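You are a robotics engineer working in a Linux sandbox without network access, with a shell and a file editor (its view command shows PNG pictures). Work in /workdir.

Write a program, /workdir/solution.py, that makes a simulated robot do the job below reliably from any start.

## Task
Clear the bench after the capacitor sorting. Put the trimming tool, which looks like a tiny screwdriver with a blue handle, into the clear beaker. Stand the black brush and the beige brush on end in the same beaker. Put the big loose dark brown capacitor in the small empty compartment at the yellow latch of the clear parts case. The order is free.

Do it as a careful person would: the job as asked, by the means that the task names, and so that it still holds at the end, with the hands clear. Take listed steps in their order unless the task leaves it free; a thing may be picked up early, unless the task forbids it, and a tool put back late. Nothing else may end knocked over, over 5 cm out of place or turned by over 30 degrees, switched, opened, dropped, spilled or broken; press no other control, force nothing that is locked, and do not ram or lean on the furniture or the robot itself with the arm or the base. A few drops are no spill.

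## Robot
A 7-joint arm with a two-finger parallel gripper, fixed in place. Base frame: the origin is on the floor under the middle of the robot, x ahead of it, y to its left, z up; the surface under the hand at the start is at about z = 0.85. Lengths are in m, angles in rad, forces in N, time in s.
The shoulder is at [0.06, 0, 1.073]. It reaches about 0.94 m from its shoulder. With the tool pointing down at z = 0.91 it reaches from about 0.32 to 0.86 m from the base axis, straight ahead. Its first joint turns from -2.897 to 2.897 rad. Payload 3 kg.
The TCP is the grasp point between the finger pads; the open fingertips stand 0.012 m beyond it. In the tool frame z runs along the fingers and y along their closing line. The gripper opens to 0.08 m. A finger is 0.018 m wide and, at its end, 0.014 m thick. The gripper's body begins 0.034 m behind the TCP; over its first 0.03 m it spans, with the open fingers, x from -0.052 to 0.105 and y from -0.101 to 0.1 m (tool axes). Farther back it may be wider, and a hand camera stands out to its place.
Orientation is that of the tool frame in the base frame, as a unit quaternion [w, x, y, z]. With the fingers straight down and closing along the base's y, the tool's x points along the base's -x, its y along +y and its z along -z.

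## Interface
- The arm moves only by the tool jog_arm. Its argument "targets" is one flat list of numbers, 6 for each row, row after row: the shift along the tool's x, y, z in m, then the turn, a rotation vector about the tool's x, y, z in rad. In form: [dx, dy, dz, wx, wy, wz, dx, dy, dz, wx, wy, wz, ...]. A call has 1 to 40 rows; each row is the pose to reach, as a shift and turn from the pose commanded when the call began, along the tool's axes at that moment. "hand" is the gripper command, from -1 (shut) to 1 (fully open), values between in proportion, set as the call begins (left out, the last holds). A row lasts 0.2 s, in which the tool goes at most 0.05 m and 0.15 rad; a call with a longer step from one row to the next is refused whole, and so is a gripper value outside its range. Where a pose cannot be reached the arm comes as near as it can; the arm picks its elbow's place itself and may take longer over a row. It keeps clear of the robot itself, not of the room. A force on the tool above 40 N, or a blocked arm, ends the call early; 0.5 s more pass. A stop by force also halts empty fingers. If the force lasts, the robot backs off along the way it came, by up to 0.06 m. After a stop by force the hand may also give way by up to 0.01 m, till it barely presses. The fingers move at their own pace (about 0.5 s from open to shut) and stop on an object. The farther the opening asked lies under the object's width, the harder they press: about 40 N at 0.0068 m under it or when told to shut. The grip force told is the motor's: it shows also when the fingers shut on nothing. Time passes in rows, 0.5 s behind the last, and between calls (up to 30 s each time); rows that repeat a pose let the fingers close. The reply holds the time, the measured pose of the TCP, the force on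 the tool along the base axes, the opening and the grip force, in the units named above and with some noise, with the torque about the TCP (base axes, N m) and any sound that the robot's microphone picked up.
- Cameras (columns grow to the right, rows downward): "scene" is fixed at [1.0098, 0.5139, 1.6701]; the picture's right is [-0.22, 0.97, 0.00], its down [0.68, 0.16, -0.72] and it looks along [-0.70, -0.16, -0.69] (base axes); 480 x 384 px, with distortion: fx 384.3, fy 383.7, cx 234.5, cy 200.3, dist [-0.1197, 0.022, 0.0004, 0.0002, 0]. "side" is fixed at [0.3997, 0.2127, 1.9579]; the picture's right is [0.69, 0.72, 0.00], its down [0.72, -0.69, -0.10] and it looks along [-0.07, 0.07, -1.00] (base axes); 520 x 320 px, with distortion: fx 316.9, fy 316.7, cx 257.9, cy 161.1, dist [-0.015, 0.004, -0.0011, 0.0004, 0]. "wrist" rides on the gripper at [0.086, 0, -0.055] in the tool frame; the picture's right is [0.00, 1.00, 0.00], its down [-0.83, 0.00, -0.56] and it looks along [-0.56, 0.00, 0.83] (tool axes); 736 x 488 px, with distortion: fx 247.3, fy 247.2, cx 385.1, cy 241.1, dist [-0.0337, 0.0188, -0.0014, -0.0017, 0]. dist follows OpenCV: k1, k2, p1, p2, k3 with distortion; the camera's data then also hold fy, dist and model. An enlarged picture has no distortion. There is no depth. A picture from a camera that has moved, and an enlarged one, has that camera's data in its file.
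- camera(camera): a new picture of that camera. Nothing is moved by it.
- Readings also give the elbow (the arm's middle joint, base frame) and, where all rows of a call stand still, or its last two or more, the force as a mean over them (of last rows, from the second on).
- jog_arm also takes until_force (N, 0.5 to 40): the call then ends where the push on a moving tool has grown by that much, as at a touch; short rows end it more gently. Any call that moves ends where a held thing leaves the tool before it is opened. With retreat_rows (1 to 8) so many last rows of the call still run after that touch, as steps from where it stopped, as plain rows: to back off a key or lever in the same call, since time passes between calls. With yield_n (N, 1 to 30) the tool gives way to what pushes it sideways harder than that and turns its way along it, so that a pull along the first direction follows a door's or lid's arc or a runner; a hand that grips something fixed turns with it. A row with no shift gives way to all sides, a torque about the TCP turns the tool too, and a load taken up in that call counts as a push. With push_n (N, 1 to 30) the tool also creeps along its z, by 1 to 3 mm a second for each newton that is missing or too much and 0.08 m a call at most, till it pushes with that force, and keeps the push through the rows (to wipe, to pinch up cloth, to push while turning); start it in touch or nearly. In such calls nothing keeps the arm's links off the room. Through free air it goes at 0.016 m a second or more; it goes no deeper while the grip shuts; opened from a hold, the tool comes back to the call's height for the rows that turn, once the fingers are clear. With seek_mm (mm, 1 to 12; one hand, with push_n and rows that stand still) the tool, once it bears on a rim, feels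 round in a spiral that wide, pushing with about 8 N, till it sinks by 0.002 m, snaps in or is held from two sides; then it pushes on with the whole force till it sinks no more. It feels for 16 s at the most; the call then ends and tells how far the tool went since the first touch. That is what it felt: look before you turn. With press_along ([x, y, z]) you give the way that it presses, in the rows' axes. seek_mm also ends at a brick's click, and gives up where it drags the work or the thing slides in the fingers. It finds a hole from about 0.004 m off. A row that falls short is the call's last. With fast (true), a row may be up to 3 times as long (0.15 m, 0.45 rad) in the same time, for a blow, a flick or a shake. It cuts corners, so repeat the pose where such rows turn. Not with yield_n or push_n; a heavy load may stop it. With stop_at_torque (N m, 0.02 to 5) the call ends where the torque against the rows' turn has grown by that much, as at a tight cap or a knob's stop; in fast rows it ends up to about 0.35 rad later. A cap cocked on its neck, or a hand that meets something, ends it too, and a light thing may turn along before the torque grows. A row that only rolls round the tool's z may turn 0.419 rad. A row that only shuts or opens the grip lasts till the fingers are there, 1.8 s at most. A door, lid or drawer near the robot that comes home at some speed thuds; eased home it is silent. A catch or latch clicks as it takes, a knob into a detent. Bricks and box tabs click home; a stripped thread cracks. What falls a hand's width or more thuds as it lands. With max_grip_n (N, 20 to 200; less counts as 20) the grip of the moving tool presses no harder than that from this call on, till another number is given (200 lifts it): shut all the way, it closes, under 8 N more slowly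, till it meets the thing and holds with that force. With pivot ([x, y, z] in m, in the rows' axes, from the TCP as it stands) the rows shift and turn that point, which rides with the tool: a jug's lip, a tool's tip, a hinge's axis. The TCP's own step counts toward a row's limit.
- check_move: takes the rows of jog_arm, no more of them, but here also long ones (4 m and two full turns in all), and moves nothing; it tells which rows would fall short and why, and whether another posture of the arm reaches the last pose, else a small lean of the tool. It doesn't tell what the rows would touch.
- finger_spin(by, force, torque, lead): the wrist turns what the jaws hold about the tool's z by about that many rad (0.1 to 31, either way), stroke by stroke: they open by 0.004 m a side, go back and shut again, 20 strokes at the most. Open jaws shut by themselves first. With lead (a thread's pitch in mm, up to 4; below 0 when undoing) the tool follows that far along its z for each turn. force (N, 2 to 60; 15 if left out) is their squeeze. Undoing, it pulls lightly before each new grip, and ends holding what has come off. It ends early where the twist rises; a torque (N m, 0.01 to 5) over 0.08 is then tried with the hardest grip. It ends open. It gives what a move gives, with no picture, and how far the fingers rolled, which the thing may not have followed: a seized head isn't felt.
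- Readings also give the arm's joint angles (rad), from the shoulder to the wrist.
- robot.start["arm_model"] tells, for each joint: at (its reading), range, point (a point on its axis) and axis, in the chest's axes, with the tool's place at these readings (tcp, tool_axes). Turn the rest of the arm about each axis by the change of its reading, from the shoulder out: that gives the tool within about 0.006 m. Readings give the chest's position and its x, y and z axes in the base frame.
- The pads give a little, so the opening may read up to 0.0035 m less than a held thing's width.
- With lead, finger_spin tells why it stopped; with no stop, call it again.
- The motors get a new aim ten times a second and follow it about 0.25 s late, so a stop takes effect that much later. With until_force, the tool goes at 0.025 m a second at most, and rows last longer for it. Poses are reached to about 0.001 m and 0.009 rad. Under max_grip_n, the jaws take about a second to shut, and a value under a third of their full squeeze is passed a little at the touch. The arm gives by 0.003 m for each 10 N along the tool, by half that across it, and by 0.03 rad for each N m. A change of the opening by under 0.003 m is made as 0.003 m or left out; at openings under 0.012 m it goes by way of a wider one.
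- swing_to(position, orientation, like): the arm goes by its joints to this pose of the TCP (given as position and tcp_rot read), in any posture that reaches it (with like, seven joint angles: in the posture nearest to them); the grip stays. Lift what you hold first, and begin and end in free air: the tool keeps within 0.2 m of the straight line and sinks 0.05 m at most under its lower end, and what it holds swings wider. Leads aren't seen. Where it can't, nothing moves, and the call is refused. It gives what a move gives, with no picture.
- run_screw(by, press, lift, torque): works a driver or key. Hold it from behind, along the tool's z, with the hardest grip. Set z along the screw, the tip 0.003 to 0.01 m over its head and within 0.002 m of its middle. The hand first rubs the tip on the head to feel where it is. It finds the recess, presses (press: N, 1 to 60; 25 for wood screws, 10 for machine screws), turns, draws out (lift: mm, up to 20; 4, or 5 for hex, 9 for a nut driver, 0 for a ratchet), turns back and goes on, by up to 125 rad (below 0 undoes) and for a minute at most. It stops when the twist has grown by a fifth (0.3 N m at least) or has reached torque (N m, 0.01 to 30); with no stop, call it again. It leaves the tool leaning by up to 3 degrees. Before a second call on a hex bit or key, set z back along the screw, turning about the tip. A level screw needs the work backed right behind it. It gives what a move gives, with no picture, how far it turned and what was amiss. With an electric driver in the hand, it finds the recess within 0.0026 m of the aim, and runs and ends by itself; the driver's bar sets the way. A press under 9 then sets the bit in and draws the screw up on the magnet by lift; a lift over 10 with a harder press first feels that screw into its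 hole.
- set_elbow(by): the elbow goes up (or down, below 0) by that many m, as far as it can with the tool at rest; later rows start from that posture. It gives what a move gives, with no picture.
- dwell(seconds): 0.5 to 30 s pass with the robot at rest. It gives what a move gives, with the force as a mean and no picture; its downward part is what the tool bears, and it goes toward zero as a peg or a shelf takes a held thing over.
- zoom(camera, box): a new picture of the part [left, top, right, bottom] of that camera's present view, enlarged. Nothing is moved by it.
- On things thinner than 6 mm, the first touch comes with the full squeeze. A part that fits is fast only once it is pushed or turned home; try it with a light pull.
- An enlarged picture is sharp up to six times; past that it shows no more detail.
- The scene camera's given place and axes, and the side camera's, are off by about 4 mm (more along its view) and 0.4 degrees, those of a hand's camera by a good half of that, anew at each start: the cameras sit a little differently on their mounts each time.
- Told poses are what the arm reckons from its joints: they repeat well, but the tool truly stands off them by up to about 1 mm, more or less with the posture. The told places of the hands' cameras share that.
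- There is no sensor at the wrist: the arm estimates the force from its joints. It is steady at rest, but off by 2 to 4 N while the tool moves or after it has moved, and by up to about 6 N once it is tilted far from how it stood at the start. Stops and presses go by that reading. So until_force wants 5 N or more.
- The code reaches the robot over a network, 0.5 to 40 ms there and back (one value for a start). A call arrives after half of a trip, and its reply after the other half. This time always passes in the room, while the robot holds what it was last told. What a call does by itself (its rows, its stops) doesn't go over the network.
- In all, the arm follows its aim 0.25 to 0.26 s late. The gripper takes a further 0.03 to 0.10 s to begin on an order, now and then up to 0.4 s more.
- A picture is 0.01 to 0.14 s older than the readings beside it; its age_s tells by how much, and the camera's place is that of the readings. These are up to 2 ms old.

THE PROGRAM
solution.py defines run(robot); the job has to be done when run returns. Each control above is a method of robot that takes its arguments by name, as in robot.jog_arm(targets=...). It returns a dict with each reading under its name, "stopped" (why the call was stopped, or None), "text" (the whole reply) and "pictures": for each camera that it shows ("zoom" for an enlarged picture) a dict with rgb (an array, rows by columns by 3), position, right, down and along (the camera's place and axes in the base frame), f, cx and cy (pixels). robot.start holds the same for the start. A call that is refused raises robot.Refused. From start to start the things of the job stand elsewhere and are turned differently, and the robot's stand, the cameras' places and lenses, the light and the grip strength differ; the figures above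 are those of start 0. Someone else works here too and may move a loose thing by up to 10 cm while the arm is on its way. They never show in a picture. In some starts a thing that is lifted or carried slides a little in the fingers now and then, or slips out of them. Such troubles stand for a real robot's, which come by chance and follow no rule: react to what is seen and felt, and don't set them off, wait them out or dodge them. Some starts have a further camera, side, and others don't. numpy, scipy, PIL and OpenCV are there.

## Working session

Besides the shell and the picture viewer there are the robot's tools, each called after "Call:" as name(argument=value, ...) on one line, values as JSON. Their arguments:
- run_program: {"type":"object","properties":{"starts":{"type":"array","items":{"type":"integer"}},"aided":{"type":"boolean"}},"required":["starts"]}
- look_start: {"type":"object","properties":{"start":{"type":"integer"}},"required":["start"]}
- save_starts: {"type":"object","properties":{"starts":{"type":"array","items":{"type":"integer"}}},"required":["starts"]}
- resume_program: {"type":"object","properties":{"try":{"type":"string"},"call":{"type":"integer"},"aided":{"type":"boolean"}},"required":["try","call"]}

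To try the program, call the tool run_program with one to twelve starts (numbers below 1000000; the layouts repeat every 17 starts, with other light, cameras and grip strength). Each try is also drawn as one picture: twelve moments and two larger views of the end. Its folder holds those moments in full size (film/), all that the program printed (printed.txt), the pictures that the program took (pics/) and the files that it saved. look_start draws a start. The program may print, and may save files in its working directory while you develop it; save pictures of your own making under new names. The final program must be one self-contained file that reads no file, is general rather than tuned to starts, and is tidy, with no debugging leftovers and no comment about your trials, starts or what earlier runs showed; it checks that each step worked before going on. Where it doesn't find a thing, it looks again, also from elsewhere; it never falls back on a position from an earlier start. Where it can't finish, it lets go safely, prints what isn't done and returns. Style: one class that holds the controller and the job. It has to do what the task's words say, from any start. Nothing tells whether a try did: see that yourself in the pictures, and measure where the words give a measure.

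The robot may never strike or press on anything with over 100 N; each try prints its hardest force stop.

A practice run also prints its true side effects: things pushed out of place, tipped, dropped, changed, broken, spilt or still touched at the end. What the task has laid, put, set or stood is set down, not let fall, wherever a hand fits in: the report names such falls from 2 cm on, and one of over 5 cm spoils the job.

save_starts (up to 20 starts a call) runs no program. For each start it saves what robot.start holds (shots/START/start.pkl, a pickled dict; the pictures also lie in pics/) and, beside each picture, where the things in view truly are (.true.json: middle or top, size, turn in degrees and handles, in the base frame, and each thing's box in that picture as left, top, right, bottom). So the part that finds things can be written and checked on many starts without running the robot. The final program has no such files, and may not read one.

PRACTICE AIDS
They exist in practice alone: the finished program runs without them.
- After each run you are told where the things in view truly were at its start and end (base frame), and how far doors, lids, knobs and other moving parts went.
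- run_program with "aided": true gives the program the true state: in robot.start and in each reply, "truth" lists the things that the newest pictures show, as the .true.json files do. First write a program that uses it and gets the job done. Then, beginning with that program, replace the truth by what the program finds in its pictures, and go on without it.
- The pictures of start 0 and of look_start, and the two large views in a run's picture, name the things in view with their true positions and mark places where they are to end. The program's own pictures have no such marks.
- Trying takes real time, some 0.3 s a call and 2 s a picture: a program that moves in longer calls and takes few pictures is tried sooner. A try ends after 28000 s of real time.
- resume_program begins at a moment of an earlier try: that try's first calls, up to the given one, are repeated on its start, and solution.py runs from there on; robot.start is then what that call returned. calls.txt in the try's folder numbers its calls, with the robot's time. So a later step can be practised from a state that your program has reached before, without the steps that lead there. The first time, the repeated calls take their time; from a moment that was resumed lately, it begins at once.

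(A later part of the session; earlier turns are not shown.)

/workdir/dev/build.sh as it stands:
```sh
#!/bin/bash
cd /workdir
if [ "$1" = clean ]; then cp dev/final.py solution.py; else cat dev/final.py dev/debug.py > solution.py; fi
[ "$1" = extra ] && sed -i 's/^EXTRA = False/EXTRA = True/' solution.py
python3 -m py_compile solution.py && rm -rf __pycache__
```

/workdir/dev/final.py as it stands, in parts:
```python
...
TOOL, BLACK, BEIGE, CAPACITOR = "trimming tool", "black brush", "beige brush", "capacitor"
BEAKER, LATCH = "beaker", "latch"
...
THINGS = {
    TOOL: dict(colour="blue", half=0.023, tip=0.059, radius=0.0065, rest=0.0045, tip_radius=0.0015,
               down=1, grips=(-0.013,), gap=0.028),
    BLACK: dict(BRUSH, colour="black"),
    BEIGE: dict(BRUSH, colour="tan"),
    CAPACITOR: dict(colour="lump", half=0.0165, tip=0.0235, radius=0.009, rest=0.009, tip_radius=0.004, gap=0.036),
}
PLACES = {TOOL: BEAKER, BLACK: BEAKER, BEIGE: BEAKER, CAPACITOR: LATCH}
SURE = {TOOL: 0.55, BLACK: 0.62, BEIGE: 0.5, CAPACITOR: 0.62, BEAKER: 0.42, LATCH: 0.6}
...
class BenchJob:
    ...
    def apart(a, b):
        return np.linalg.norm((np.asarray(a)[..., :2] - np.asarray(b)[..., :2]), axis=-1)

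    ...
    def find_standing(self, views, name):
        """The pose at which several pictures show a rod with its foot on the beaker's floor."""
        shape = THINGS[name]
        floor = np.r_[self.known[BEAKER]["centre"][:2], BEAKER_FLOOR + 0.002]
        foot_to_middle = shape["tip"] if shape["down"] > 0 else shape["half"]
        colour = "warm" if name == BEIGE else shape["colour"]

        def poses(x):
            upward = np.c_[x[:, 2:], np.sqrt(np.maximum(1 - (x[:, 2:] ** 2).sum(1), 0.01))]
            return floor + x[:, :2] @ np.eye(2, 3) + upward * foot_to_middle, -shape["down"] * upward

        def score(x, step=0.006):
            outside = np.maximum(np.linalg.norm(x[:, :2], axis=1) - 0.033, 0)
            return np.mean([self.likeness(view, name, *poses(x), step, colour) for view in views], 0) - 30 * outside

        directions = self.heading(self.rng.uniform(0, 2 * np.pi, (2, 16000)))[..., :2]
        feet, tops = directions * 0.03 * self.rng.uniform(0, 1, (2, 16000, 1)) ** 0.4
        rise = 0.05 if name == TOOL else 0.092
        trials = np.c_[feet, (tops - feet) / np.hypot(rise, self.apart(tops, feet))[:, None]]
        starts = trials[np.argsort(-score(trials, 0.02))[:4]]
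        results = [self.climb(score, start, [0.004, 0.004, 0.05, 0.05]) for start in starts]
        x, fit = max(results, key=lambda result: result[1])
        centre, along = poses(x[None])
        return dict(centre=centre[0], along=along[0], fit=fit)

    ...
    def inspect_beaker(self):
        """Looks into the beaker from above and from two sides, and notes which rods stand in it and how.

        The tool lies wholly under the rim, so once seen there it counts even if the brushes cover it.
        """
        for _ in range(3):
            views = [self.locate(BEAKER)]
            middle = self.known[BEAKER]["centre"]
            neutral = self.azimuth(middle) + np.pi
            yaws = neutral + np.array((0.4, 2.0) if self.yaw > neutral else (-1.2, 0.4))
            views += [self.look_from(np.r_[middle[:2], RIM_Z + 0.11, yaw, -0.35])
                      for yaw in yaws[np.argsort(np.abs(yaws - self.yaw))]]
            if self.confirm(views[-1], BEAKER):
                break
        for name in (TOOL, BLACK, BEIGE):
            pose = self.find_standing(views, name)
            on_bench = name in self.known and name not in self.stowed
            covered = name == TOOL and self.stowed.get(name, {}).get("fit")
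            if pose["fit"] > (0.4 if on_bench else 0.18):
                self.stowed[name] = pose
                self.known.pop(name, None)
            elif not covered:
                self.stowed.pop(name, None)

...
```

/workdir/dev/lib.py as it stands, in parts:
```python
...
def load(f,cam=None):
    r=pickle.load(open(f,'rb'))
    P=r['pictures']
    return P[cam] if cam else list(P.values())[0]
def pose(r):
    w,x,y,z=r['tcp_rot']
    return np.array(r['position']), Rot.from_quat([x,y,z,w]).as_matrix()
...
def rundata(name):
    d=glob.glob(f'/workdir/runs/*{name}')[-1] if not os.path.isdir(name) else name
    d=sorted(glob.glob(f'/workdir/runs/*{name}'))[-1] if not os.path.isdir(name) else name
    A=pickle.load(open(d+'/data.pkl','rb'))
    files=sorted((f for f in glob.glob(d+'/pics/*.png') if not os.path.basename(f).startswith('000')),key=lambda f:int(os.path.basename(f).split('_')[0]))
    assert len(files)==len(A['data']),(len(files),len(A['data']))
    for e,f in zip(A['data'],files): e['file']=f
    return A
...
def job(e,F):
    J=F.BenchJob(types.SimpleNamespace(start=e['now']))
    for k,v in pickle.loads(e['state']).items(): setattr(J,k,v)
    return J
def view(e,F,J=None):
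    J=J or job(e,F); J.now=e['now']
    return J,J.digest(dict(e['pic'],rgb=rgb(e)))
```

View /workdir/dev/ends_017.png

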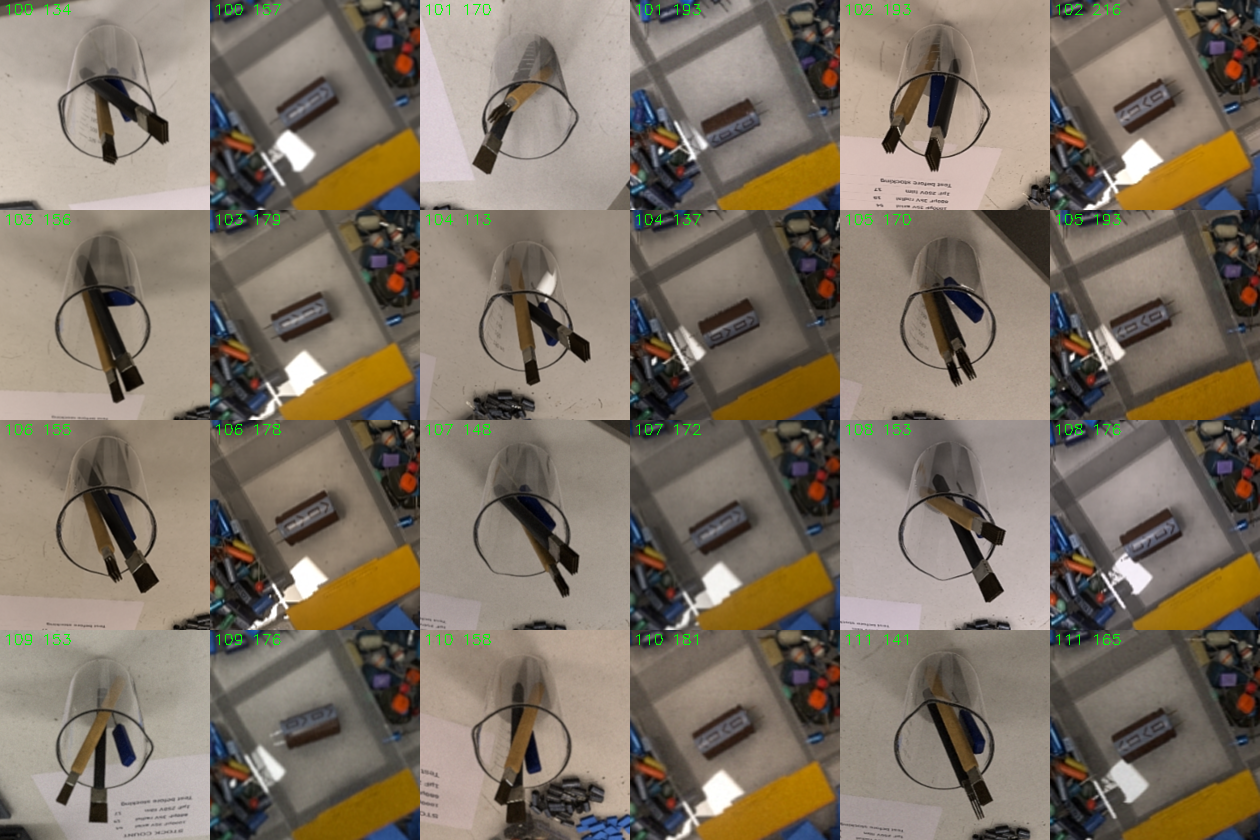

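```bash
cd /workdir && cp dev/final.py dev/v5.py && cat dev/debug.py | head -150 && cat dev/sum.sh && dev/build.sh
```

```text
import pickle, traceback, time, sys
TRUE = {TOOL: ('trimming tool', -0.018), BLACK: ('board brush', -0.0135), BEIGE: ('flux brush', -0.0135),
        CAPACITOR: ('4700 microfarad radial capacitor', -0.0035), BEAKER: ('lab beaker', 0.002), LATCH: ('empty latch compartment', 0)}
EXTRA = False

class Spy:
    def __init__(self, robot, job): self.r, self.j, self.start, self.Refused, self.n = robot, job, robot.start, robot.Refused, 0
    def __getattr__(self, name):
        def call(**kw):
            self.n += 1
            r = getattr(self.r, name)(**kw)
            if name == 'check_move' and 'would fall short' in r: self.j.log('   short:', str(r['would fall short'])[:200])
            if name == 'camera' or name == 'zoom':
                self.j.truth = {t['name']: t for t in r.get('truth', [])}
                pic = list(r['pictures'].values())[0]
                self.j.data.append(dict(n=self.n, tag=sys._getframe(3).f_code.co_name, pic={k: v for k, v in pic.items() if k != 'rgb'},
                    now={k: v for k, v in self.j.now.items() if k not in ('pictures', 'truth', 'text')}, truth=self.j.truth,
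                    state=pickle.dumps(dict(held=self.j.held, known=self.j.known, stowed=self.j.stowed, mount=self.j.mount))))
            elif r.get('stopped'): self.j.log('   STOP', name, r['stopped'][:160], r.get('position'), r.get('force'), r.get('width'))
            if name == 'jog_arm' and r.get('sound'): self.j.log('   SOUND', r.get('sound'))
            return r
        return call

class Debug(BenchJob):
    def __init__(self, robot):
        self.file = open('log.txt', 'w'); self.data = []; self.truth = {}
        super().__init__(Spy(robot, self))
    def log(self, *a):
        np.set_printoptions(legacy="1.25")
        a = [np.round(x, 3).tolist() if isinstance(x, (np.ndarray, float, np.floating)) else x for x in a]
        print(f"{self.robot.n:3d} {self.now['time_s']:5.0f}", *a, file=self.file, flush=True)
    def true(self, name):
        t = self.truth.get(TRUE[name][0])
        if t is None: return None
        a = np.radians(t['yaw'])
        if name == LATCH: return np.array(t['top']) - 0.035 * self.heading(a + np.pi / 2), t
        return np.array(t['centre']) + TRUE[name][1] * self.heading(a), t
    def inhand(self):
        r = self.true(self.held['name'])
        if r:
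            p, R = self.tool(); h = self.held; off = TRUE[h['name']][1]
            c = h['centre'] - off * h['along']; al = R @ h['along']
            self.log('   inhand err mm', np.round(((np.array(r[1]['centre']) - p) @ R - c) * 1000, 1), 'true tilt', r[1]['tilt'], 'yaw', r[1]['yaw'], 'est', int(round(np.degrees(np.arcsin(abs(al[2]))))), int(round(np.degrees(np.arctan2(al[1], al[0])))), 'w', self.now['width'], 'z', p[2])
    def look(self):
        v = super().look()
        if self.held: self.inhand()
        return v
    def move(self, *a, **k):
        r = super().move(*a, **k)
        if self.held and EXTRA:
            self.robot.camera(camera='wrist'); self.inhand()
        return r
    def spot(self, view, name, around, half):
        old = self.known.get(name)
        ok = super().spot(view, name, around, half)
        r = self.true(name); k = self.known.get(name)
        if ok: self.log(' spot', name, round(k['fit'], 2), 'err', np.round((k['centre'] - r[0])[:2] * 1000, 1) if r else None, 'moved', int(self.apart(old['centre'], k['centre']) * 1000) if old else None)
        elif half > 0.15: self.log(' NOSPOT', name, [round(f['fit'], 2) for f in self.find(view, name, around, half)], 'around', np.asarray(around), 'true', r and (r[1].get('centre'), r[1].get('tilt')))
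        return ok
    def confirm(self, view, name):
        k = super().confirm(view, name); r = self.true(name)
        if k: self.log(' confirm', name, round(k['fit'], 2), 'err', np.round((k['centre'] - r[0])[:2] * 1000, 1) if r else None)
        elif name != BEAKER or self.apart(view['eye'], self.known[name]['centre']) < 0.13: self.log(' NOCONFIRM', name, [round(f['fit'], 2) for f in self.find(view, name, self.known[name]['centre'], 0.02)], self.known[name]['centre'], 'true', r and r[0])
        return k
    def find_standing(self, views, n):
        p = super().find_standing(views, n); t = self.true(n)
        there = t and self.apart(t[1]['centre'], self.known[BEAKER]['centre']) < 0.04
        self.log(' standing' if there else ' absent', n, round(p['fit'], 2), *(['err', np.round((p['centre'] - TRUE[n][1] * p['along'] - t[1]['centre']) * 1000), 'lean', int(np.degrees(np.arccos(abs(p['along'][2])))), 'true tilt', t[1]['tilt']] if there else []))
        return p
    def survey(self, *a, **k):
        r = super().survey(*a, **k)
        self.log('survey', {n: [round(p['fit'], 2) for p in v[:3]] for n, v in r.items()}, self.mount * 1000)
        return r
    def choose_grasp(self, name, *a, **k):
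        g = super().choose_grasp(name, *a, **k)
        self.log('GRASP', name, a, g and (np.round(g['goal'], 3).tolist(), g['grip'], g['width'], round(g['cost'], 2)))
        return g
    def placements(self, *a, **k):
        r = super().placements(*a, **k)
        self.log(' place', [(round(p['goal'][3], 2), round(p['goal'][4], 2), round(p['gap'] * 1000, 1), round(p['cost'] * 1000)) for p in r[:4]], np.round((r[0]['goal'][:3] - a[0]) * 1000) if r else None)
        return r
    def sink(self, goal, *a, **k):
        r = super().sink(goal, *a, **k)
        self.log(' sink', goal, 'short', round(r * 1000, 1), 'q', np.round(self.now['joint angles'], 1), 'F', self.now['force'])
        return r
    def grip(self, width):
        super().grip(width); self.log(' grip', self.now['width'], self.now['grasp_force'], self.now['force'])
    def lay_down(self, *a, **k):
        self.log('LAY DOWN'); return super().lay_down(*a, **k)
    def attempt(self, step, *a):
        def wrapped(*b):
            try: step(*b)
            except Exception as t:
                self.log('TROUBLE', step.__name__, repr(t)[:300], self.here(), np.round(self.now['joint angles'], 1)); raise
        wrapped.__name__ = step.__name__
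        return super().attempt(wrapped, *a)
    def find_held(self, view):
        p = super().find_held(view); h = self.held; sh = THINGS[h['name']]
        self.log(' gauge', round(p['fit'], 2), np.round(1000 * (p['centre'] - h['centre'] + np.outer([-sh['half'], sh['tip']], p['along'] - h['along']))[:, [0, 2]], 1))
        return p
    def has_slid(self, view):
        r = super().has_slid(view)
        if r: self.log('SLID'); self.inhand()
        return r
    def inspect_case(self):
        super().inspect_case(); t = self.true(CAPACITOR)
        self.log(' case', self.stowed.get(CAPACITOR, {}).get('fit'), 'true', t and np.round(1000 * (np.array(t[1]['centre']) - self.compartment())))

def run(robot):
    job = Debug(robot); t = time.process_time()
    try: job.run()
    except Exception:
        job.log(traceback.format_exc()); print(traceback.format_exc()[-600:])
    job.log('END cpu', time.process_time() - t)
    pickle.dump(dict(data=job.data, bareness=job.bareness), open('data.pkl', 'wb'))
#!/bin/bash
cd /workdir
for d in runs/$1*; do echo "== $d $(tail -1 $d/printed.txt | cut -c1-80)"; grep -E "TROUBLE|SLID|LAY|NOSPOT [^b]|NOSPOT b[el][ia][gc]|NOCONFIRM|STOP.*(limit|left|block)|SOUND|moved [0-9][0-9]|Traceback|short [0-9][0-9]|short [4-9]" $d/log.txt | cut -c1-${2:-200}; done
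```

Call:
run_program(starts=[102,105], aided=true)

```text
start 102: the program ran to its end; ended at 192 s after 118 calls; force stops 0; side effects: none; picture: runs/018_start102/film.png
truly, at the start (base frame, m): trimming tool middle [0.047, 0.546, 0.854], turned 73.0 degrees; lab beaker middle [0.488, 0.281, 0.897], turned -23.0 degrees; board brush middle [0.256, 0.564, 0.855], turned -160.0 degrees; flux brush middle [0.501, 0.119, 0.855], turned -55.0 degrees; 4700 microfarad radial capacitor middle [0.132, 0.61, 0.859], turned -118.0 degrees; empty latch compartment top [0.445, 0.713, 0.852], turned -60.0 degrees
truly, at the end (base frame, m): trimming tool middle [0.507, 0.29, 0.894], turned 164.0 degrees; lab beaker middle [0.488, 0.281, 0.897], turned -23.0 degrees; board brush middle [0.496, 0.293, 0.917], turned 71.0 degrees; flux brush middle [0.498, 0.275, 0.915], turned 14.0 degrees; 4700 microfarad radial capacitor middle [0.437, 0.718, 0.861], turned -64.0 degrees; empty latch compartment top [0.445, 0.713, 0.852], turned -60.0 degrees; case latch middle [0.405, 0.689, 0.907], slid to 0.0 (shut 0.012, open 0.0); film capacitor middle [0.354, 0.681, 0.861], turned 168.0 degrees; film capacitor middle [0.384, 0.662, 0.861], turned -135.0 degrees; film capacitor middle [0.363, 0.654, 0.861], turned -64.0 degrees; film capacitor middle [0.367, 0.691, 0.854], turned -48.0 degrees; film capacitor middle [0.388, 0.67, 0.854], turned -149.0 degrees; film capacitor middle [0.348, 0.67, 0.854], turned 77.0 degrees; film capacitor middle [0.384, 0.633, 0.861], turned -165.0 degrees; film capacitor middle [0.377, 0.705, 0.854], turned 131.0 degrees; film capacitor middle [0.346, 0.711, 0.854], turned 130.0 degrees
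truly, parts that move: alcohol pump dish slides from 0 (shut) to 7 (open) mm: -0 at the start, -0 to -0 on the way, -0 at the end; case latch slides from 12 (shut) to 0 (open) mm: 0 at the start, 0 to 0 on the way, 0 at the end
Putting away the trimming tool.
Putting away the black brush.
Putting away the beige brush.
Putting away the capacitor.
The bench is cleared.

start 105: the program ran to its end; ended at 297 s after 182 calls; force stops 0; side effects: none; picture: runs/018_start105/film.png
truly, at the start (base frame, m): trimming tool middle [-0.03, 0.576, 0.854], turned 166.0 degrees; lab beaker middle [0.24, 0.274, 0.897], turned 118.0 degrees; board brush middle [0.097, 0.442, 0.855], turned -180.0 degrees; flux brush middle [0.32, 0.352, 0.855], turned -25.0 degrees; 4700 microfarad radial capacitor middle [0.073, 0.664, 0.859], turned -64.0 degrees; empty latch compartment top [0.374, 0.713, 0.852], turned -60.0 degrees
truly, at the end (base frame, m): trimming tool middle [0.221, 0.276, 0.894], turned -5.0 degrees; lab beaker middle [0.24, 0.274, 0.897], turned 118.0 degrees; board brush middle [0.229, 0.285, 0.918], turned 154.0 degrees; flux brush middle [0.236, 0.275, 0.918], turned 138.0 degrees; 4700 microfarad radial capacitor middle [0.367, 0.72, 0.861], turned -63.0 degrees; empty latch compartment top [0.374, 0.713, 0.852], turned -60.0 degrees; 680 microfarad radial capacitor middle [0.324, 0.521, 0.856], turned 166.0 degrees; 680 microfarad radial capacitor middle [0.353, 0.527, 0.859], turned 139.0 degrees; 680 microfarad radial capacitor middle [0.324, 0.541, 0.858], turned 143.0 degrees; 680 microfarad radial capacitor middle [0.312, 0.538, 0.856], turned -50.0 degrees; 680 microfarad radial capacitor middle [0.36, 0.537, 0.86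], turned 141.0 degrees; 680 microfarad radial capacitor middle [0.337, 0.548, 0.856], turned 142.0 degrees; 680 microfarad radial capacitor middle [0.317, 0.555, 0.856], turned -37.0 degrees; 680 microfarad radial capacitor middle [0.389, 0.516, 0.856], turned -105.0 degrees; 680 microfarad radial capacitor middle [0.355, 0.551, 0.86], turned 173.0 degrees; 680 microfarad radial capacitor middle [0.381, 0.53, 0.856], turned -97.0 degrees
truly, parts that move: fan switch slides from 0 (shut) to 14 (open) mm: 0 at the start, 0 to 0 on the way, 0 at the end; alcohol pump dish slides from 0 (shut) to 7 (open) mm: -0 at the start, -0 to -0 on the way, -0 at the end; case latch slides from 12 (shut) to 0 (open) mm: 0 at the start, 0 to 0 on the way, 0 at the end; fan rotor turns from 0 (shut) to 360 (open) degrees: -0 at the start, -0 to -0 on the way, -0 at the end
Putting away the trimming tool.
Putting away the black brush.
Trouble: it is no longer under the hand.
Putting away the black brush.
Putting away the beige brush.
Putting away the black brush.
Trouble: the black brush is nowhere to be seen.
Putting away the capacitor.
Putting away the black brush.
Trouble: the black brush is nowhere to be seen.
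Not put away: black brush
```

```bash
cd /workdir && grep -v "inhand\|NOSPOT" runs/018_start105/log.txt | cut -c1-210 | sed -n 18,100p; cat dev/show.py | head -40
```

```text
 39    73  absent beige brush -0.18
 41    76  spot black brush 0.95 err [-1.8, -0.1] moved 1
 42    76 GRASP black brush (True,) ([0.063, 0.442, 0.866, 6.289, 0.7], 0.0445, 0.03, 0.04)
 44    80  NOCONFIRM black brush [] [0.109, 0.442, 0.855] true [0.075, 0.492, 0.855]
 44    80 TROUBLE put_away RuntimeError('it is no longer under the hand') [0.064, 0.441, 0.926, 6.291, 0.704] [1.4, 0.0, 0.4, 2.5, -0.9, 1.0, -0.8]
 45    82  grip 0.038 0.1 [0.9, -0.1, -0.3]
 48    86  spot beaker 0.93 err [-0.8, 0.1] moved 0
 52    91  confirm beaker 0.68 err [-1.3, 0.9]
 52    91  standing trimming tool 0.48 err [-10.0, 1.0, 2.0] lean 4 true tilt 79
 52    91  absent black brush -0.1
 52    91  absent beige brush -0.18
 54    95  spot black brush 0.81 err [-2.0, -0.6] moved 63
 56    97  spot black brush 0.95 err [-2.1, -0.5] moved 0
 57    97 GRASP black brush (True,) ([0.026, 0.495, 0.866, 6.256, 0.7], 0.0445, 0.03, 0.04)
 59   100  confirm black brush 0.77 err [-1.7, -1.0]
 62   106  sink [0.026, 0.495, 0.866, 6.259, 0.7] short -0.9 q [1.3, 0.4, 0.5, 2.2, -1.0, 1.1, -0.6] F [0.2, -1.1, 0.0]
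 63   107  grip 0.009 34.3 [0.1, -1.0, 0.2]
 64   108  place [(5.94, -0.71, 2.0, 5), (6.24, -0.71, 2.0, 5), (6.54, -0.71, 2.0, 6), (5.94, -0.58, 2.0, 7)] [4.0, -2.0, 10.0]
 68   114  gauge 0.85 [[-3.9, 0.3], [-2.6, -1.3]]
 68   114  confirm beaker 0.64 err [-2.2, 0.2]
 71   121  sink [0.242, 0.274, 0.954, 5.939, -0.709] short -0.6 q [1.1, -0.3, -0.4, 2.7, 0.5, 1.1, -2.4] F [-0.2, -0.9, -1.4]
 72   122  grip 0.016 0.1 [-0.4, -0.8, -1.1]
 76   128  spot beaker 0.88 err [-1.2, -0.2] moved 0
 80   134  confirm beaker 0.64 err [-1.1, 0.6]
 80   134  standing trimming tool 0.45 err [-6.0, 1.0, 2.0] lean 2 true tilt 78
 80   134  standing black brush 0.67 err [0.0, -1.0, -1.0] lean 20 true tilt 72
 80   134  absent beige brush 0.02
 82   138  spot beige brush 0.93 err [-1.0, -0.3] moved 1
 82   138  confirm beaker 0.54 err [-2.0, -0.4]
 83   138 GRASP beige brush (True,) ([0.348, 0.338, 0.866, 2.703, 0.7], 0.0445, 0.03, 0.56)
 85   142  confirm beige brush 0.95 err [-1.1, -0.1]
 88   147  sink [0.348, 0.338, 0.866, 2.701, 0.7] short -0.4 q [0.4, 0.3, 0.3, 2.4, 0.6, 1.0, 0.6] F [-0.4, -1.0, -1.3]
 89   148  grip 0.009 33.9 [-0.4, -1.2, -1.2]
 90   150  place [(5.64, -0.57, 2.0, 20), (5.94, -0.7, 9.0, 20), (5.34, -0.7, 3.8, 21), (5.04, -0.7, 2.0, 21)] [0.0, -4.0, 10.0]
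 94   159  gauge 0.83 [[-2.1, 2.6], [1.3, -1.2]]
 94   159  confirm beaker 0.61 err [-2.2, -0.1]
 96   167  sink [0.238, 0.272, 0.954, 5.639, -0.569] short 0.5 q [1.2, -0.5, -0.4, 2.9, 0.5, 0.9, -2.1] F [-0.7, -0.5, 0.2]
 97   168  grip 0.016 0.0 [-0.5, -0.4, 0.4]
101   174  spot beaker 0.86 err [-0.9, 0.1] moved 0
105   179  confirm beaker 0.71 err [-1.5, 1.3]
105   179  standing trimming tool 0.3 err [-7.0, 8.0, 1.0] lean 11 true tilt 78
105   179  standing black brush 0.15 err [0.0, -0.0, -2.0] lean 22 true tilt 74
105   179  standing beige brush 0.57 err [-0.0, -1.0, -1.0] lean 19 true tilt 69
113   189 survey {'black brush': []} [-0.469, -1.027, -0.967]
123   203 survey {'black brush': [0.69, 0.41]} [-0.469, -1.027, -0.967]
127   212 TROUBLE put_away RuntimeError('the black brush is nowhere to be seen') [0.598, 0.329, 1.02, 4.989, 0.358] [0.3, 0.4, 0.3, 1.7, -0.5, 1.3, -1.0]
130   217  spot beaker 0.87 err [-0.5, -0.3] moved 0
134   222  confirm beaker 0.52 err [-2.1, -0.3]
134   222  standing trimming tool 0.3 err [-7.0, 7.0, 1.0] lean 10 true tilt 78
134   222  standing black brush 0.17 err [-0.0, 1.0, -2.0] lean 23 true tilt 74
134   222  standing beige brush 0.56 err [0.0, -1.0, -1.0] lean 19 true tilt 69
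136   228  spot capacitor 0.89 err [-1.3, 0.2] moved 1
137   228 GRASP capacitor (True,) ([0.07, 0.667, 0.863, 5.166, 0.0], 0.0, 0.038, 0.01)
139   230  confirm capacitor 0.87 err [-1.0, -0.8]
142   236  sink [0.07, 0.666, 0.863, 5.142, 0.0] short 0.2 q [1.4, 0.6, 0.2, 1.7, -0.1, 0.8, -0.4] F [0.0, -0.6, 0.6]
143   237  grip 0.017 33.9 [-0.1, -0.6, 0.9]
144   238  place [(5.25, -0.3, 31.6, 73), (5.25, -0.15, 31.2, 75), (5.25, 0.15, 31.3, 79), (5.25, 0.3, 31.6, 80)] [0.0, 0.0, 49.0]
148   242  confirm latch 0.87 err [1.0, -0.3]
150   246  sink [0.373, 0.714, 0.901, 5.25, -0.3] short -0.1 q [1.0, 0.9, 0.2, 1.3, 0.1, 0.8, -1.1] F [0.1, -1.1, 0.1]
151   248  grip 0.022 0.1 [-0.2, -1.1, 0.2]
155   254  spot latch 0.85 err [-0.1, -0.1] moved 0
155   254  case 0.06199999898672104 true [-7.0, 7.0, 9.0]
163   264 survey {'black brush': []} [-0.469, -1.027, -0.967]
173   278 survey {'black brush': [0.69]} [-0.469, -1.027, -0.967]
175   286 TROUBLE put_away RuntimeError('the black brush is nowhere to be seen') [0.629, 0.348, 1.016, 4.992, 0.348] [0.9, 0.5, -0.3, 1.5, -0.2, 1.3, -1.2]
178   291  spot beaker 0.87 err [-0.9, -0.2] moved 0
182   296  confirm beaker 0.54 err [-1.8, -0.5]
182   296  standing trimming tool 0.29 err [-5.0, 9.0, 1.0] lean 13 true tilt 78
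182   296  standing black brush 0.17 err [-0.0, 1.0, -2.0] lean 22 true tilt 74
182   296  standing beige brush 0.56 err [-0.0, -2.0, -1.0] lean 19 true tilt 69
182   296 END cpu 42.081
import sys; sys.path.insert(0,'/workdir/dev')
from lib import *
cols,sc=int(sys.argv[1]),float(sys.argv[2]); L=[]
for a in sys.argv[3:]:
    r,ns=a.split(':'); D={e['n']:e for e in rundata(r)['data']}
    for n in ns.split(','):
        im=cv2.resize(rgb(D[int(n)]),None,fx=sc,fy=sc,interpolation=cv2.INTER_AREA); cv2.putText(im,r+':'+n,(4,14),0,0.5,(255,255,0),1); L.append(im)
save('/tmp/a.png',tile(L,cols))
```

```bash
cd /workdir && cat dev/lib.py && python3 dev/show.py 3 0.6 018_start105:101,103,105,76,78,80
```

```text
import pickle, numpy as np, cv2
from scipy.spatial.transform import Rotation as Rot
def load(f,cam=None):
    r=pickle.load(open(f,'rb'))
    P=r['pictures']
    return P[cam] if cam else list(P.values())[0]
def pose(r):
    w,x,y,z=r['tcp_rot']
    return np.array(r['position']), Rot.from_quat([x,y,z,w]).as_matrix()
def proj(c,P):
    v=np.asarray(P,float)-c['position']; a=v@c['along']
    x=(v@c['right'])/a; y=(v@c['down'])/a
    if 'dist' in c:
        k1,k2,p1,p2,k3=c['dist']; r2=x*x+y*y; g=1+r2*(k1+r2*(k2+r2*k3))
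        x,y=x*g+2*p1*x*y+p2*(r2+2*x*x), y*g+p1*(r2+2*y*y)+2*p2*x*y
    return np.stack([c['cx']+c['f']*x,c['cy']+c.get('fy',c['f'])*y],-1)
def plane(c,o,u,v,hu,hv,res):
    a=np.arange(-hu,hu,res); b=np.arange(-hv,hv,res)
    P=np.array(o)+a[None,:,None]*np.array(u)+b[:,None,None]*np.array(v)
    q=proj(c,P).astype(np.float32)
    return cv2.remap(c['rgb'],q[...,0],q[...,1],cv2.INTER_LINEAR)
def grid(im,hu,hv,res,step=0.01):
    im=im.copy(); o=im.copy()
    for t in np.arange(-0.2,0.2001,step):
        col=(255,0,0) if abs(t)<1e-6 else (0,255,0)
        cv2.line(o,(int(round((t+hu)/res)),0),(int(round((t+hu)/res)),9999),col,1)
        cv2.line(o,(0,int(round((t+hv)/res))),(9999,int(round((t+hv)/res))),col,1)
    return cv2.addWeighted(im,0.75,o,0.25,0)
def tile(L,cols):
    H=max(i.shape[0] for i in L); W=max(i.shape[1] for i in L); M=[]
    for i in L:
        if i.ndim==2: i=np.dstack([i]*3)
        c=np.zeros((H,W,3),np.uint8); c[:i.shape[0],:i.shape[1]]=i; M.append(c)
    while len(M)%cols: M.append(np.zeros((H,W,3),np.uint8))
    return np.vstack([np.hstack(M[r:r+cols]) for r in range(0,len(M),cols)])
def save(f,im): cv2.imwrite(f,im[:,:,::-1] if im.ndim==3 else im)
import glob, os, types
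def rundata(name):
    d=glob.glob(f'/workdir/runs/*{name}')[-1] if not os.path.isdir(name) else name
    d=sorted(glob.glob(f'/workdir/runs/*{name}'))[-1] if not os.path.isdir(name) else name
    A=pickle.load(open(d+'/data.pkl','rb'))
    files=sorted((f for f in glob.glob(d+'/pics/*.png') if not os.path.basename(f).startswith('000')),key=lambda f:int(os.path.basename(f).split('_')[0]))
    assert len(files)==len(A['data']),(len(files),len(A['data']))
    for e,f in zip(A['data'],files): e['file']=f
    return A
def rgb(e): return cv2.imread(e['file'])[:,:,::-1].copy()
def job(e,F):
    J=F.BenchJob(types.SimpleNamespace(start=e['now']))
    for k,v in pickle.loads(e['state']).items(): setattr(J,k,v)
    return J
def view(e,F,J=None):
    J=J or job(e,F); J.now=e['now']
    return J,J.digest(dict(e['pic'],rgb=rgb(e)))
```

View /tmp/a.png

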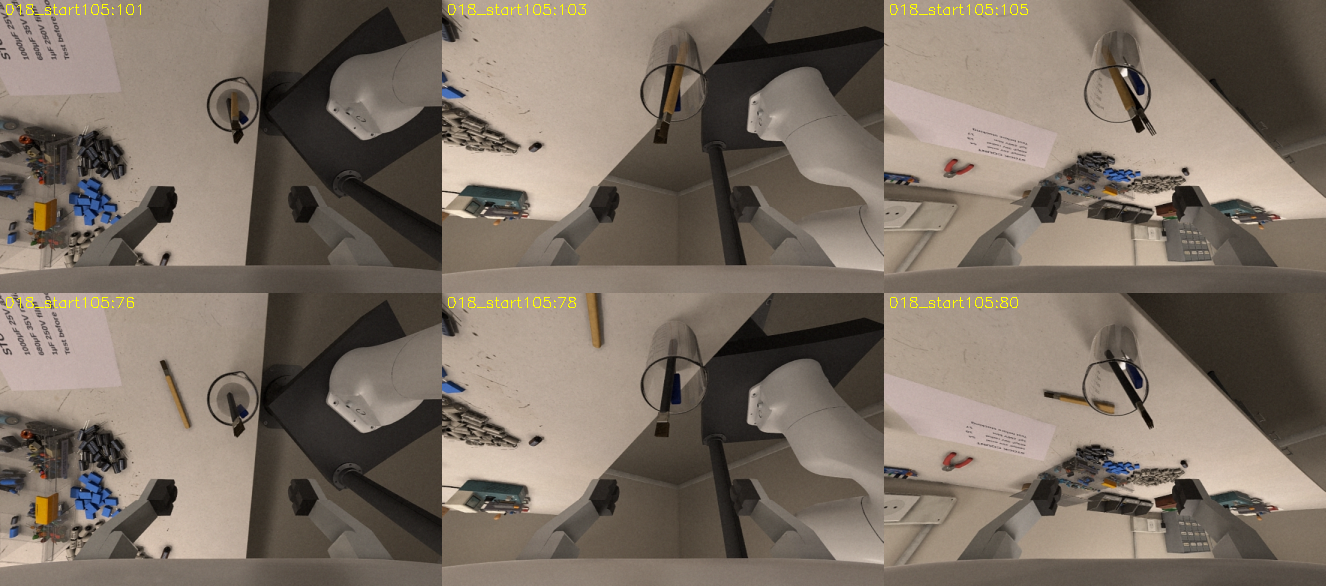

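```bash
cd /workdir && for n in "trimming tool" "black brush" "beige brush"; do echo "$n"; echo -n " standing lowest: "; cat runs/01[1-8]*/log.txt | grep " standing $n" | awk '{print $6}' | sort -n | head -22 | tr '\n' ' '; echo "(n=$(cat runs/01[1-8]*/log.txt | grep -c " standing $n"))"; echo -n " absent highest: "; cat runs/01[1-8]*/log.txt | grep " absent $n" | awk '{print $6}' | sort -rn | head -22 | tr '\n' ' '; echo "(n=$(cat runs/01[1-8]*/log.txt | grep -c " absent $n"))"; done; ls runs/01[1-8]*/data.pkl | wc -l; nproc; grep -h " place " runs/01[1-8]*/log.txt | awk '{print $6}' | tr -d ',' | sort -n | awk '{a[int($1/3)*3]++} END{for(k in a) print k, a[k]}' | sort -n | tr '\n' ';'; grep -l "no way in" runs/0*/printed.txt
```

```text
trimming tool
 standing lowest: 0.02 0.05 0.18 0.2 0.2 0.21 0.21 0.21 0.22 0.23 0.23 0.23 0.23 0.23 0.23 0.24 0.24 0.25 0.25 0.26 0.26 0.26 (n=177)
 absent highest: 0.05 0.0 0.0 0.0 0.0 0.0 0.0 0.0 0.0 0.0 (n=10)
black brush
 standing lowest: 0.15 0.17 0.17 0.26 0.29 0.3 0.36 0.37 0.38 0.38 0.4 0.4 0.4 0.42 0.44 0.44 0.45 0.46 0.47 0.48 0.48 0.48 (n=107)
 absent highest: 0.11 0.1 0.1 0.09 0.09 0.02 0.02 -0.0 -0.0 -0.02 -0.03 -0.03 -0.04 -0.04 -0.04 -0.05 -0.05 -0.05 -0.06 -0.06 -0.06 -0.06 (n=80)
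beige brush
 standing lowest: 0.27 0.49 0.53 0.53 0.53 0.54 0.55 0.55 0.56 0.56 0.57 0.57 0.58 0.58 0.59 0.59 0.59 0.6 0.61 0.61 0.61 0.62 (n=46)
 absent highest: 0.18 0.18 0.11 0.07 0.03 0.03 0.03 0.02 0.02 0.02 0.02 0.02 0.02 0.02 0.02 0.02 0.02 0.01 0.01 0.01 0.01 0.01 (n=141)
40
2
0 82;3 14;6 5;9 13;12 10;15 31;18 11;21 1;24 3;30 50;33 1;runs/016_start82/printed.txt
runs/017_start102/printed.txt
runs/017_start105/printed.txt
```

```bash
cd /workdir && tr '\n' ';' < runs/017_start102/calls.txt | sed 's/ s / /g; s/jog_arm/j/g; s/camera/C/g; s/check_move/k/g' | cut -c900-2000; echo; tr '\n' ';' < runs/017_start105/calls.txt | sed 's/ s / /g; s/jog_arm/j/g; s/camera/C/g; s/check_move/k/g' | cut -c600-1600
cat > dev/cover.py <<'EOF'
import sys; sys.path.insert(0,'/workdir/dev')
from lib import *
import v5 as F
out=[]
dirs=sorted(glob.glob('/workdir/runs/01[1-8]*/data.pkl'))[int(sys.argv[1])::2]
for d in dirs:
    d=os.path.dirname(d)
    try: D=rundata(d)['data']
    except AssertionError: continue
    for i,e in enumerate(D):
        if i>=2 and all(abs(x['now']['position'][2]-(F.RIM_Z+0.11))<0.004 and abs(pose(x['now'])[1][2,0]-np.sin(-0.35))<0.02 for x in D[i-1:i+1]) and not pickle.loads(e['state'])['held']:
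            J=job(e,F)
            if F.BEAKER not in J.known: continue
            V=[view(x,F,J)[1] for x in D[i-2:i+1]]
            T={}
            for x in D[i-2:i+1]: T.update(x['truth'])
            for name,tn,cov in ((F.TOOL,'trimming tool',('tan','black')),(F.BLACK,'board brush',('tan',)),(F.BEIGE,'flux brush',('black',))):
                there=tn in T and J.apart(T[tn]['centre'],J.known[F.BEAKER]['centre'])<0.04
                a=J.find_standing(V,name)
                W=[dict(v,seen=v['seen']*(1-np.max([v[c] for c in cov],0))) for v in V]
                b=J.find_standing(W,name)
                off={F.TOOL:-0.018}.get(name,-0.0135)
                err=[float(np.linalg.norm(p['centre']-off*p['along']-T[tn]['centre'])) if there else 0 for p in (a,b)]
                out.append((os.path.basename(d),e['n'],name,there,a['fit'],b['fit'],*err))
pickle.dump(out,open(f'/tmp/cover{sys.argv[1]}.pkl','wb'))
EOF
(OMP_NUM_THREADS=1 python3 dev/cover.py 0 & OMP_NUM_THREADS=1 python3 dev/cover.py 1; wait)
python3 - <<'EOF'
import pickle,numpy as np
R=pickle.load(open('/tmp/cover0.pkl','rb'))+pickle.load(open('/tmp/cover1.pkl','rb'))
for n in ("trimming tool","black brush","beige brush"):
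    for k,lab in ((4,'plain'),(5,'masked')):
        s=sorted(round(r[k],2) for r in R if r[2]==n and r[3]); a=sorted((round(r[k],2) for r in R if r[2]==n and not r[3]),reverse=True)
        e=np.array([r[k+2] for r in R if r[2]==n and r[3]])*1000
        print(n,lab,len(s),s[:9],'| absent',len(a),a[:9],'| err',np.round(np.percentile(e,[50,90,100]),1))
EOF
```

```text
1.6 C;90 151.9 k;91 155.6 j;92 155.7 C;93 156.6 j;94 159.3 j;95 160.8 j;96 162.1 j;97 163.4 j;98 165.1 k;99 165.1 k;100 166.5 j;101 168.6 j;102 169.5 j;103 171.1 j;104 172.4 j;105 174.1 j;106 175.4 j;107 177.3 j;108 179.5 j;109 179.5 C;110 181.8 j;111 181.8 C;112 185.2 j;113 185.2 C;114 188.9 j;115 188.9 C;116 189.3 k;117 192.7 j;118 192.7 C;119 193.6 j;120 196.1 j;121 197.8 j;122 199.2 j;123 200.5 j;124 201.3 k;125 201.3 k;126 202.3 j;127 203.4 j;128 204.9 j;129 206.2 j;130 208.0 j;131 209.3 j;132 211.2 j;133 213.6 j;134 213.6 C;135 215.6 j;136 215.7 C;137 218.9 j;138 218.9 C;139 223.2 j;140 223.2 C;141 223.6 k;142 227.1 j;143 227.1 C;144 228.0 j;145 230.5 j;146 232.2 j;147 233.5 j;148 234.8 j;149 235.6 k;150 236.3 j;151 240.0 j;152 240.1 C;153 245.4 j;154 246.9 j;155 248.2 j;156 250.1 j;157 251.6 j;158 253.8 j;159 253.8 C;160 255.8 j;161 255.9 C;162 259.1 j;163 259.1 C;164 264.6 j;165 264.7 C;166 265.1 k;167 268.5 j;168 268.5 C;169 269.4 j;170 271.9 j;171 273.6 j;172 274.9 j;173 276.3 j;174 276.4 k;175 277.2 j;176 280.1 j;177 280.1 C;178 282.7 j;179 284.3 j;180 285.4 j;181 287.1 j;1

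62 110.7 j;63 110.8 C;64 114.0 j;65 114.0 C;66 118.0 j;67 118.1 C;68 118.5 k;69 122.5 j;70 122.5 C;71 123.4 j;72 126.1 j;73 127.7 j;74 129.0 j;75 130.3 j;76 131.1 k;77 131.1 k;78 132.5 j;79 134.4 j;80 137.7 j;81 139.4 j;82 140.8 j;83 142.5 j;84 143.8 j;85 145.8 j;86 148.1 j;87 148.1 C;88 150.9 j;89 151.0 C;90 154.2 j;91 154.2 C;92 158.1 j;93 158.2 C;94 158.5 k;95 161.9 j;96 161.9 C;97 162.8 j;98 165.4 j;99 167.1 j;100 168.4 j;101 169.8 j;102 170.5 k;103 170.6 k;104 171.7 j;105 172.8 j;106 174.3 j;107 175.7 j;108 177.4 j;109 178.7 j;110 180.7 j;111 182.4 j;112 182.4 C;113 184.5 j;114 184.6 C;115 187.8 j;116 187.8 C;117 191.9 j;118 191.9 C;119 192.2 k;120 195.6 j;121 195.6 C;122 196.6 j;123 199.3 j;124 200.8 j;125 202.2 j;126 203.5 j;127 204.2 k;128 205.7 j;129 213.5 j;130 213.5 C;131 214.6 j;132 219.6 j;133 221.1 j;134 222.4 j;135 224.4 j;136 225.9 j;137 228.5 j;138 228.5 C;139 230.8 j;140 230.8 C;141 234.0 j;142 234.0 C;143 239.2 j;144 239.2 C;145 239.6 k;146 241.8 j;147 241.8 C;148 242
trimming tool plain 176 [0.02, 0.04, 0.19, 0.2, 0.21, 0.21, 0.22, 0.23, 0.23] | absent 10 [0.03, 0.0, 0.0, 0.0, 0.0, 0.0, 0.0, 0.0, 0.0] | err [ 5.9 13.1 27.7]
trimming tool masked 176 [0.08, 0.12, 0.3, 0.31, 0.36, 0.37, 0.37, 0.37, 0.37] | absent 10 [0.04, 0.0, 0.0, 0.0, 0.0, 0.0, 0.0, 0.0, 0.0] | err [ 4.1  7.8 27.5]
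black brush plain 106 [0.15, 0.17, 0.17, 0.26, 0.29, 0.33, 0.36, 0.37, 0.38] | absent 80 [0.12, 0.09, 0.09, 0.09, 0.09, 0.02, 0.02, 0.01, 0.0] | err [ 1.8  2.8 13.6]
black brush masked 106 [0.23, 0.24, 0.25, 0.38, 0.4, 0.43, 0.43, 0.46, 0.48] | absent 80 [0.17, 0.15, 0.09, 0.09, 0.09, 0.02, 0.02, 0.01, 0.0] | err [1.8 2.7 3.8]
beige brush plain 46 [0.33, 0.49, 0.53, 0.53, 0.53, 0.54, 0.55, 0.55, 0.56] | absent 140 [0.18, 0.17, 0.07, 0.05, 0.04, 0.03, 0.03, 0.03, 0.02] | err [ 1.8  2.5 17.5]
beige brush masked 46 [0.34, 0.54, 0.55, 0.55, 0.56, 0.56, 0.56, 0.57, 0.61] | absent 140 [0.24, 0.23, 0.16, 0.16, 0.16, 0.16, 0.14, 0.14, 0.13] | err [ 1.7  2.7 15. ]
```

```bash
cd /workdir && python3 - <<'EOF'
p='dev/final.py'; s=open(p).read()
def rep(a,b):
    global s
    assert s.count(a)==1,(a,s.count(a)); s=s.replace(a,b)
rep('''PLACES = {TOOL: BEAKER,''','''COVERS = {TOOL: ("tan", "black"), BLACK: ("tan",), BEIGE: ()}
PLACES = {TOOL: BEAKER,''')
rep('''        """The pose at which several pictures show a rod with its foot on the beaker's floor."""
        shape = THINGS[name]
''','''        """The pose at which several pictures show a rod with its foot on the beaker's floor; others may cover it."""
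        shape = THINGS[name]
        views = [dict(view, seen=view["seen"] * np.prod([1 - view[layer] for layer in COVERS[name]], 0))
                 for view in views]
''')
rep('''        The tool lies wholly under the rim, so once seen there it counts even if the brushes cover it.
''','''        Of a brush once seen there a glimpse is enough. The tool lies wholly under the rim and needs none.
''')
rep('''            covered = name == TOOL and self.stowed.get(name, {}).get("fit")
            if pose["fit"] > (0.4 if on_bench else 0.18):
''','''            covered = self.stowed.get(name, {}).get("fit") and (name == TOOL or pose["fit"] > 0.08)
            if pose["fit"] > (0.45 if on_bench else 0.2):
''')
open(p,'w').write(s)
EOF
dev/build.sh
```

```text
(no output)
```

Call:
resume_program(try="017_start102", call=88, aided=true)

```text
start 102: the program ran to its end; ended at 333 s after 120 calls; force stops 0; side effects: none; picture: runs/019_start102/film.png
truly, at the start (base frame, m): trimming tool middle [0.047, 0.546, 0.854], turned 73.0 degrees; lab beaker middle [0.488, 0.281, 0.897], turned -23.0 degrees; board brush middle [0.256, 0.564, 0.855], turned -160.0 degrees; flux brush middle [0.501, 0.119, 0.855], turned -55.0 degrees; 4700 microfarad radial capacitor middle [0.132, 0.61, 0.859], turned -118.0 degrees; empty latch compartment top [0.445, 0.713, 0.852], turned -60.0 degrees
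truly, at the end (base frame, m): trimming tool middle [0.49, 0.279, 0.884], turned -131.0 degrees; lab beaker middle [0.489, 0.281, 0.897], turned -22.0 degrees; board brush middle [0.485, 0.284, 0.92], turned -19.0 degrees; flux brush middle [0.502, 0.264, 0.919], turned -2.0 degrees; 4700 microfarad radial capacitor middle [0.445, 0.715, 0.861], turned -58.0 degrees; empty latch compartment top [0.445, 0.713, 0.852], turned -60.0 degrees; case latch middle [0.405, 0.689, 0.907], slid to 0.0 (shut 0.012, open 0.0); film capacitor middle [0.354, 0.681, 0.861], turned 168.0 degrees; film capacitor middle [0.384, 0.662, 0.861], turned -135.0 degrees; film capacitor middle [0.363, 0.654, 0.861], turned -64.0 degrees; film capacitor middle [0.367, 0.691, 0.854], turned -48.0 degrees; film capacitor middle [0.388, 0.67, 0.854], turned -149.0 degrees; film capacitor middle [0.348, 0.67, 0.854], turned 77.0 degrees; film capacitor middle [0.384, 0.633, 0.861], turned -165.0 degrees; film capacitor middle [0.377, 0.705, 0.854], turned 131.0 degrees; film capacitor middle [0.346, 0.711, 0.854], turned 130.0 degrees
truly, parts that move: alcohol pump dish slides from 0 (shut) to 7 (open) mm: -0 at the start, -0 to -0 on the way, -0 at the end; case latch slides from 12 (shut) to 0 (open) mm: 0 at the start, 0 to 0 on the way, 0 at the end; fan switch slides from 0 (shut) to 14 (open) mm: 0 at the start, 0 to 0 on the way, 0 at the end
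Putting away the trimming tool.
Trouble: there is no room for the fingers.
Putting away the beige brush.
Trouble: the hand finds no way in.
Putting away the beige brush.
Trouble: the hand finds no way in.
Putting away the beige brush.
Putting away the capacitor.
The bench is cleared.
```

Call:
resume_program(try="017_start105", call=66, aided=true)

```text
start 105: the program ran to its end; ended at 312 s after 121 calls; force stops 0; side effects: none; picture: runs/020_start105/film.png
truly, at the start (base frame, m): trimming tool middle [-0.03, 0.576, 0.854], turned 166.0 degrees; lab beaker middle [0.24, 0.274, 0.897], turned 118.0 degrees; board brush middle [0.097, 0.442, 0.855], turned -180.0 degrees; flux brush middle [0.32, 0.352, 0.855], turned -25.0 degrees; 4700 microfarad radial capacitor middle [0.073, 0.664, 0.859], turned -64.0 degrees; empty latch compartment top [0.374, 0.713, 0.852], turned -60.0 degrees
truly, at the end (base frame, m): trimming tool middle [0.238, 0.271, 0.884], turned -28.0 degrees; lab beaker middle [0.24, 0.274, 0.897], turned 118.0 degrees; board brush middle [0.232, 0.276, 0.914], turned -158.0 degrees; flux brush middle [0.249, 0.254, 0.919], turned -8.0 degrees; 4700 microfarad radial capacitor middle [0.372, 0.718, 0.861], turned -58.0 degrees; empty latch compartment top [0.374, 0.713, 0.852], turned -60.0 degrees; case latch middle [0.334, 0.689, 0.907], slid to 0.0 (shut 0.012, open 0.0); 22 microfarad axial capacitor middle [0.315, 0.763, 0.874], turned -42.0 degrees; 47 microfarad 25 volt radial capacitor middle [0.329, 0.74, 0.864], turned -47.0 degrees; film capacitor middle [0.283, 0.681, 0.861], turned 168.0 degrees; 470 microfarad 25 volt radial capacitor middle [0.317, 0.759, 0.866], turned -131.0 degrees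; bead capacitor middle [0.342, 0.745, 0.864], turned -12.0 degrees; film capacitor middle [0.313, 0.662, 0.861], turned -135.0 degrees; film capacitor middle [0.307, 0.705, 0.854], turned 131.0 degrees; 22 microfarad radial capacitor middle [0.349, 0.762, 0.869], turned 12.0 degrees; film capacitor middle [0.331, 0.684, 0.855], turned 121.0 degrees
truly, parts that move: fan switch slides from 0 (shut) to 14 (open) mm: 0 at the start, 0 to 0 on the way, 0 at the end; alcohol pump dish slides from 0 (shut) to 7 (open) mm: -0 at the start, -0 to -0 on the way, -0 at the end; case latch slides from 12 (shut) to 0 (open) mm: 0 at the start, 0 to 0 on the way, 0 at the end
Putting away the trimming tool.
Trouble: there is no room for the fingers.
Putting away the beige brush.
Trouble: the hand finds no way in.
Putting away the beige brush.
Trouble: the hand finds no way in.
Putting away the beige brush.
Putting away the capacitor.
The bench is cleared.
```

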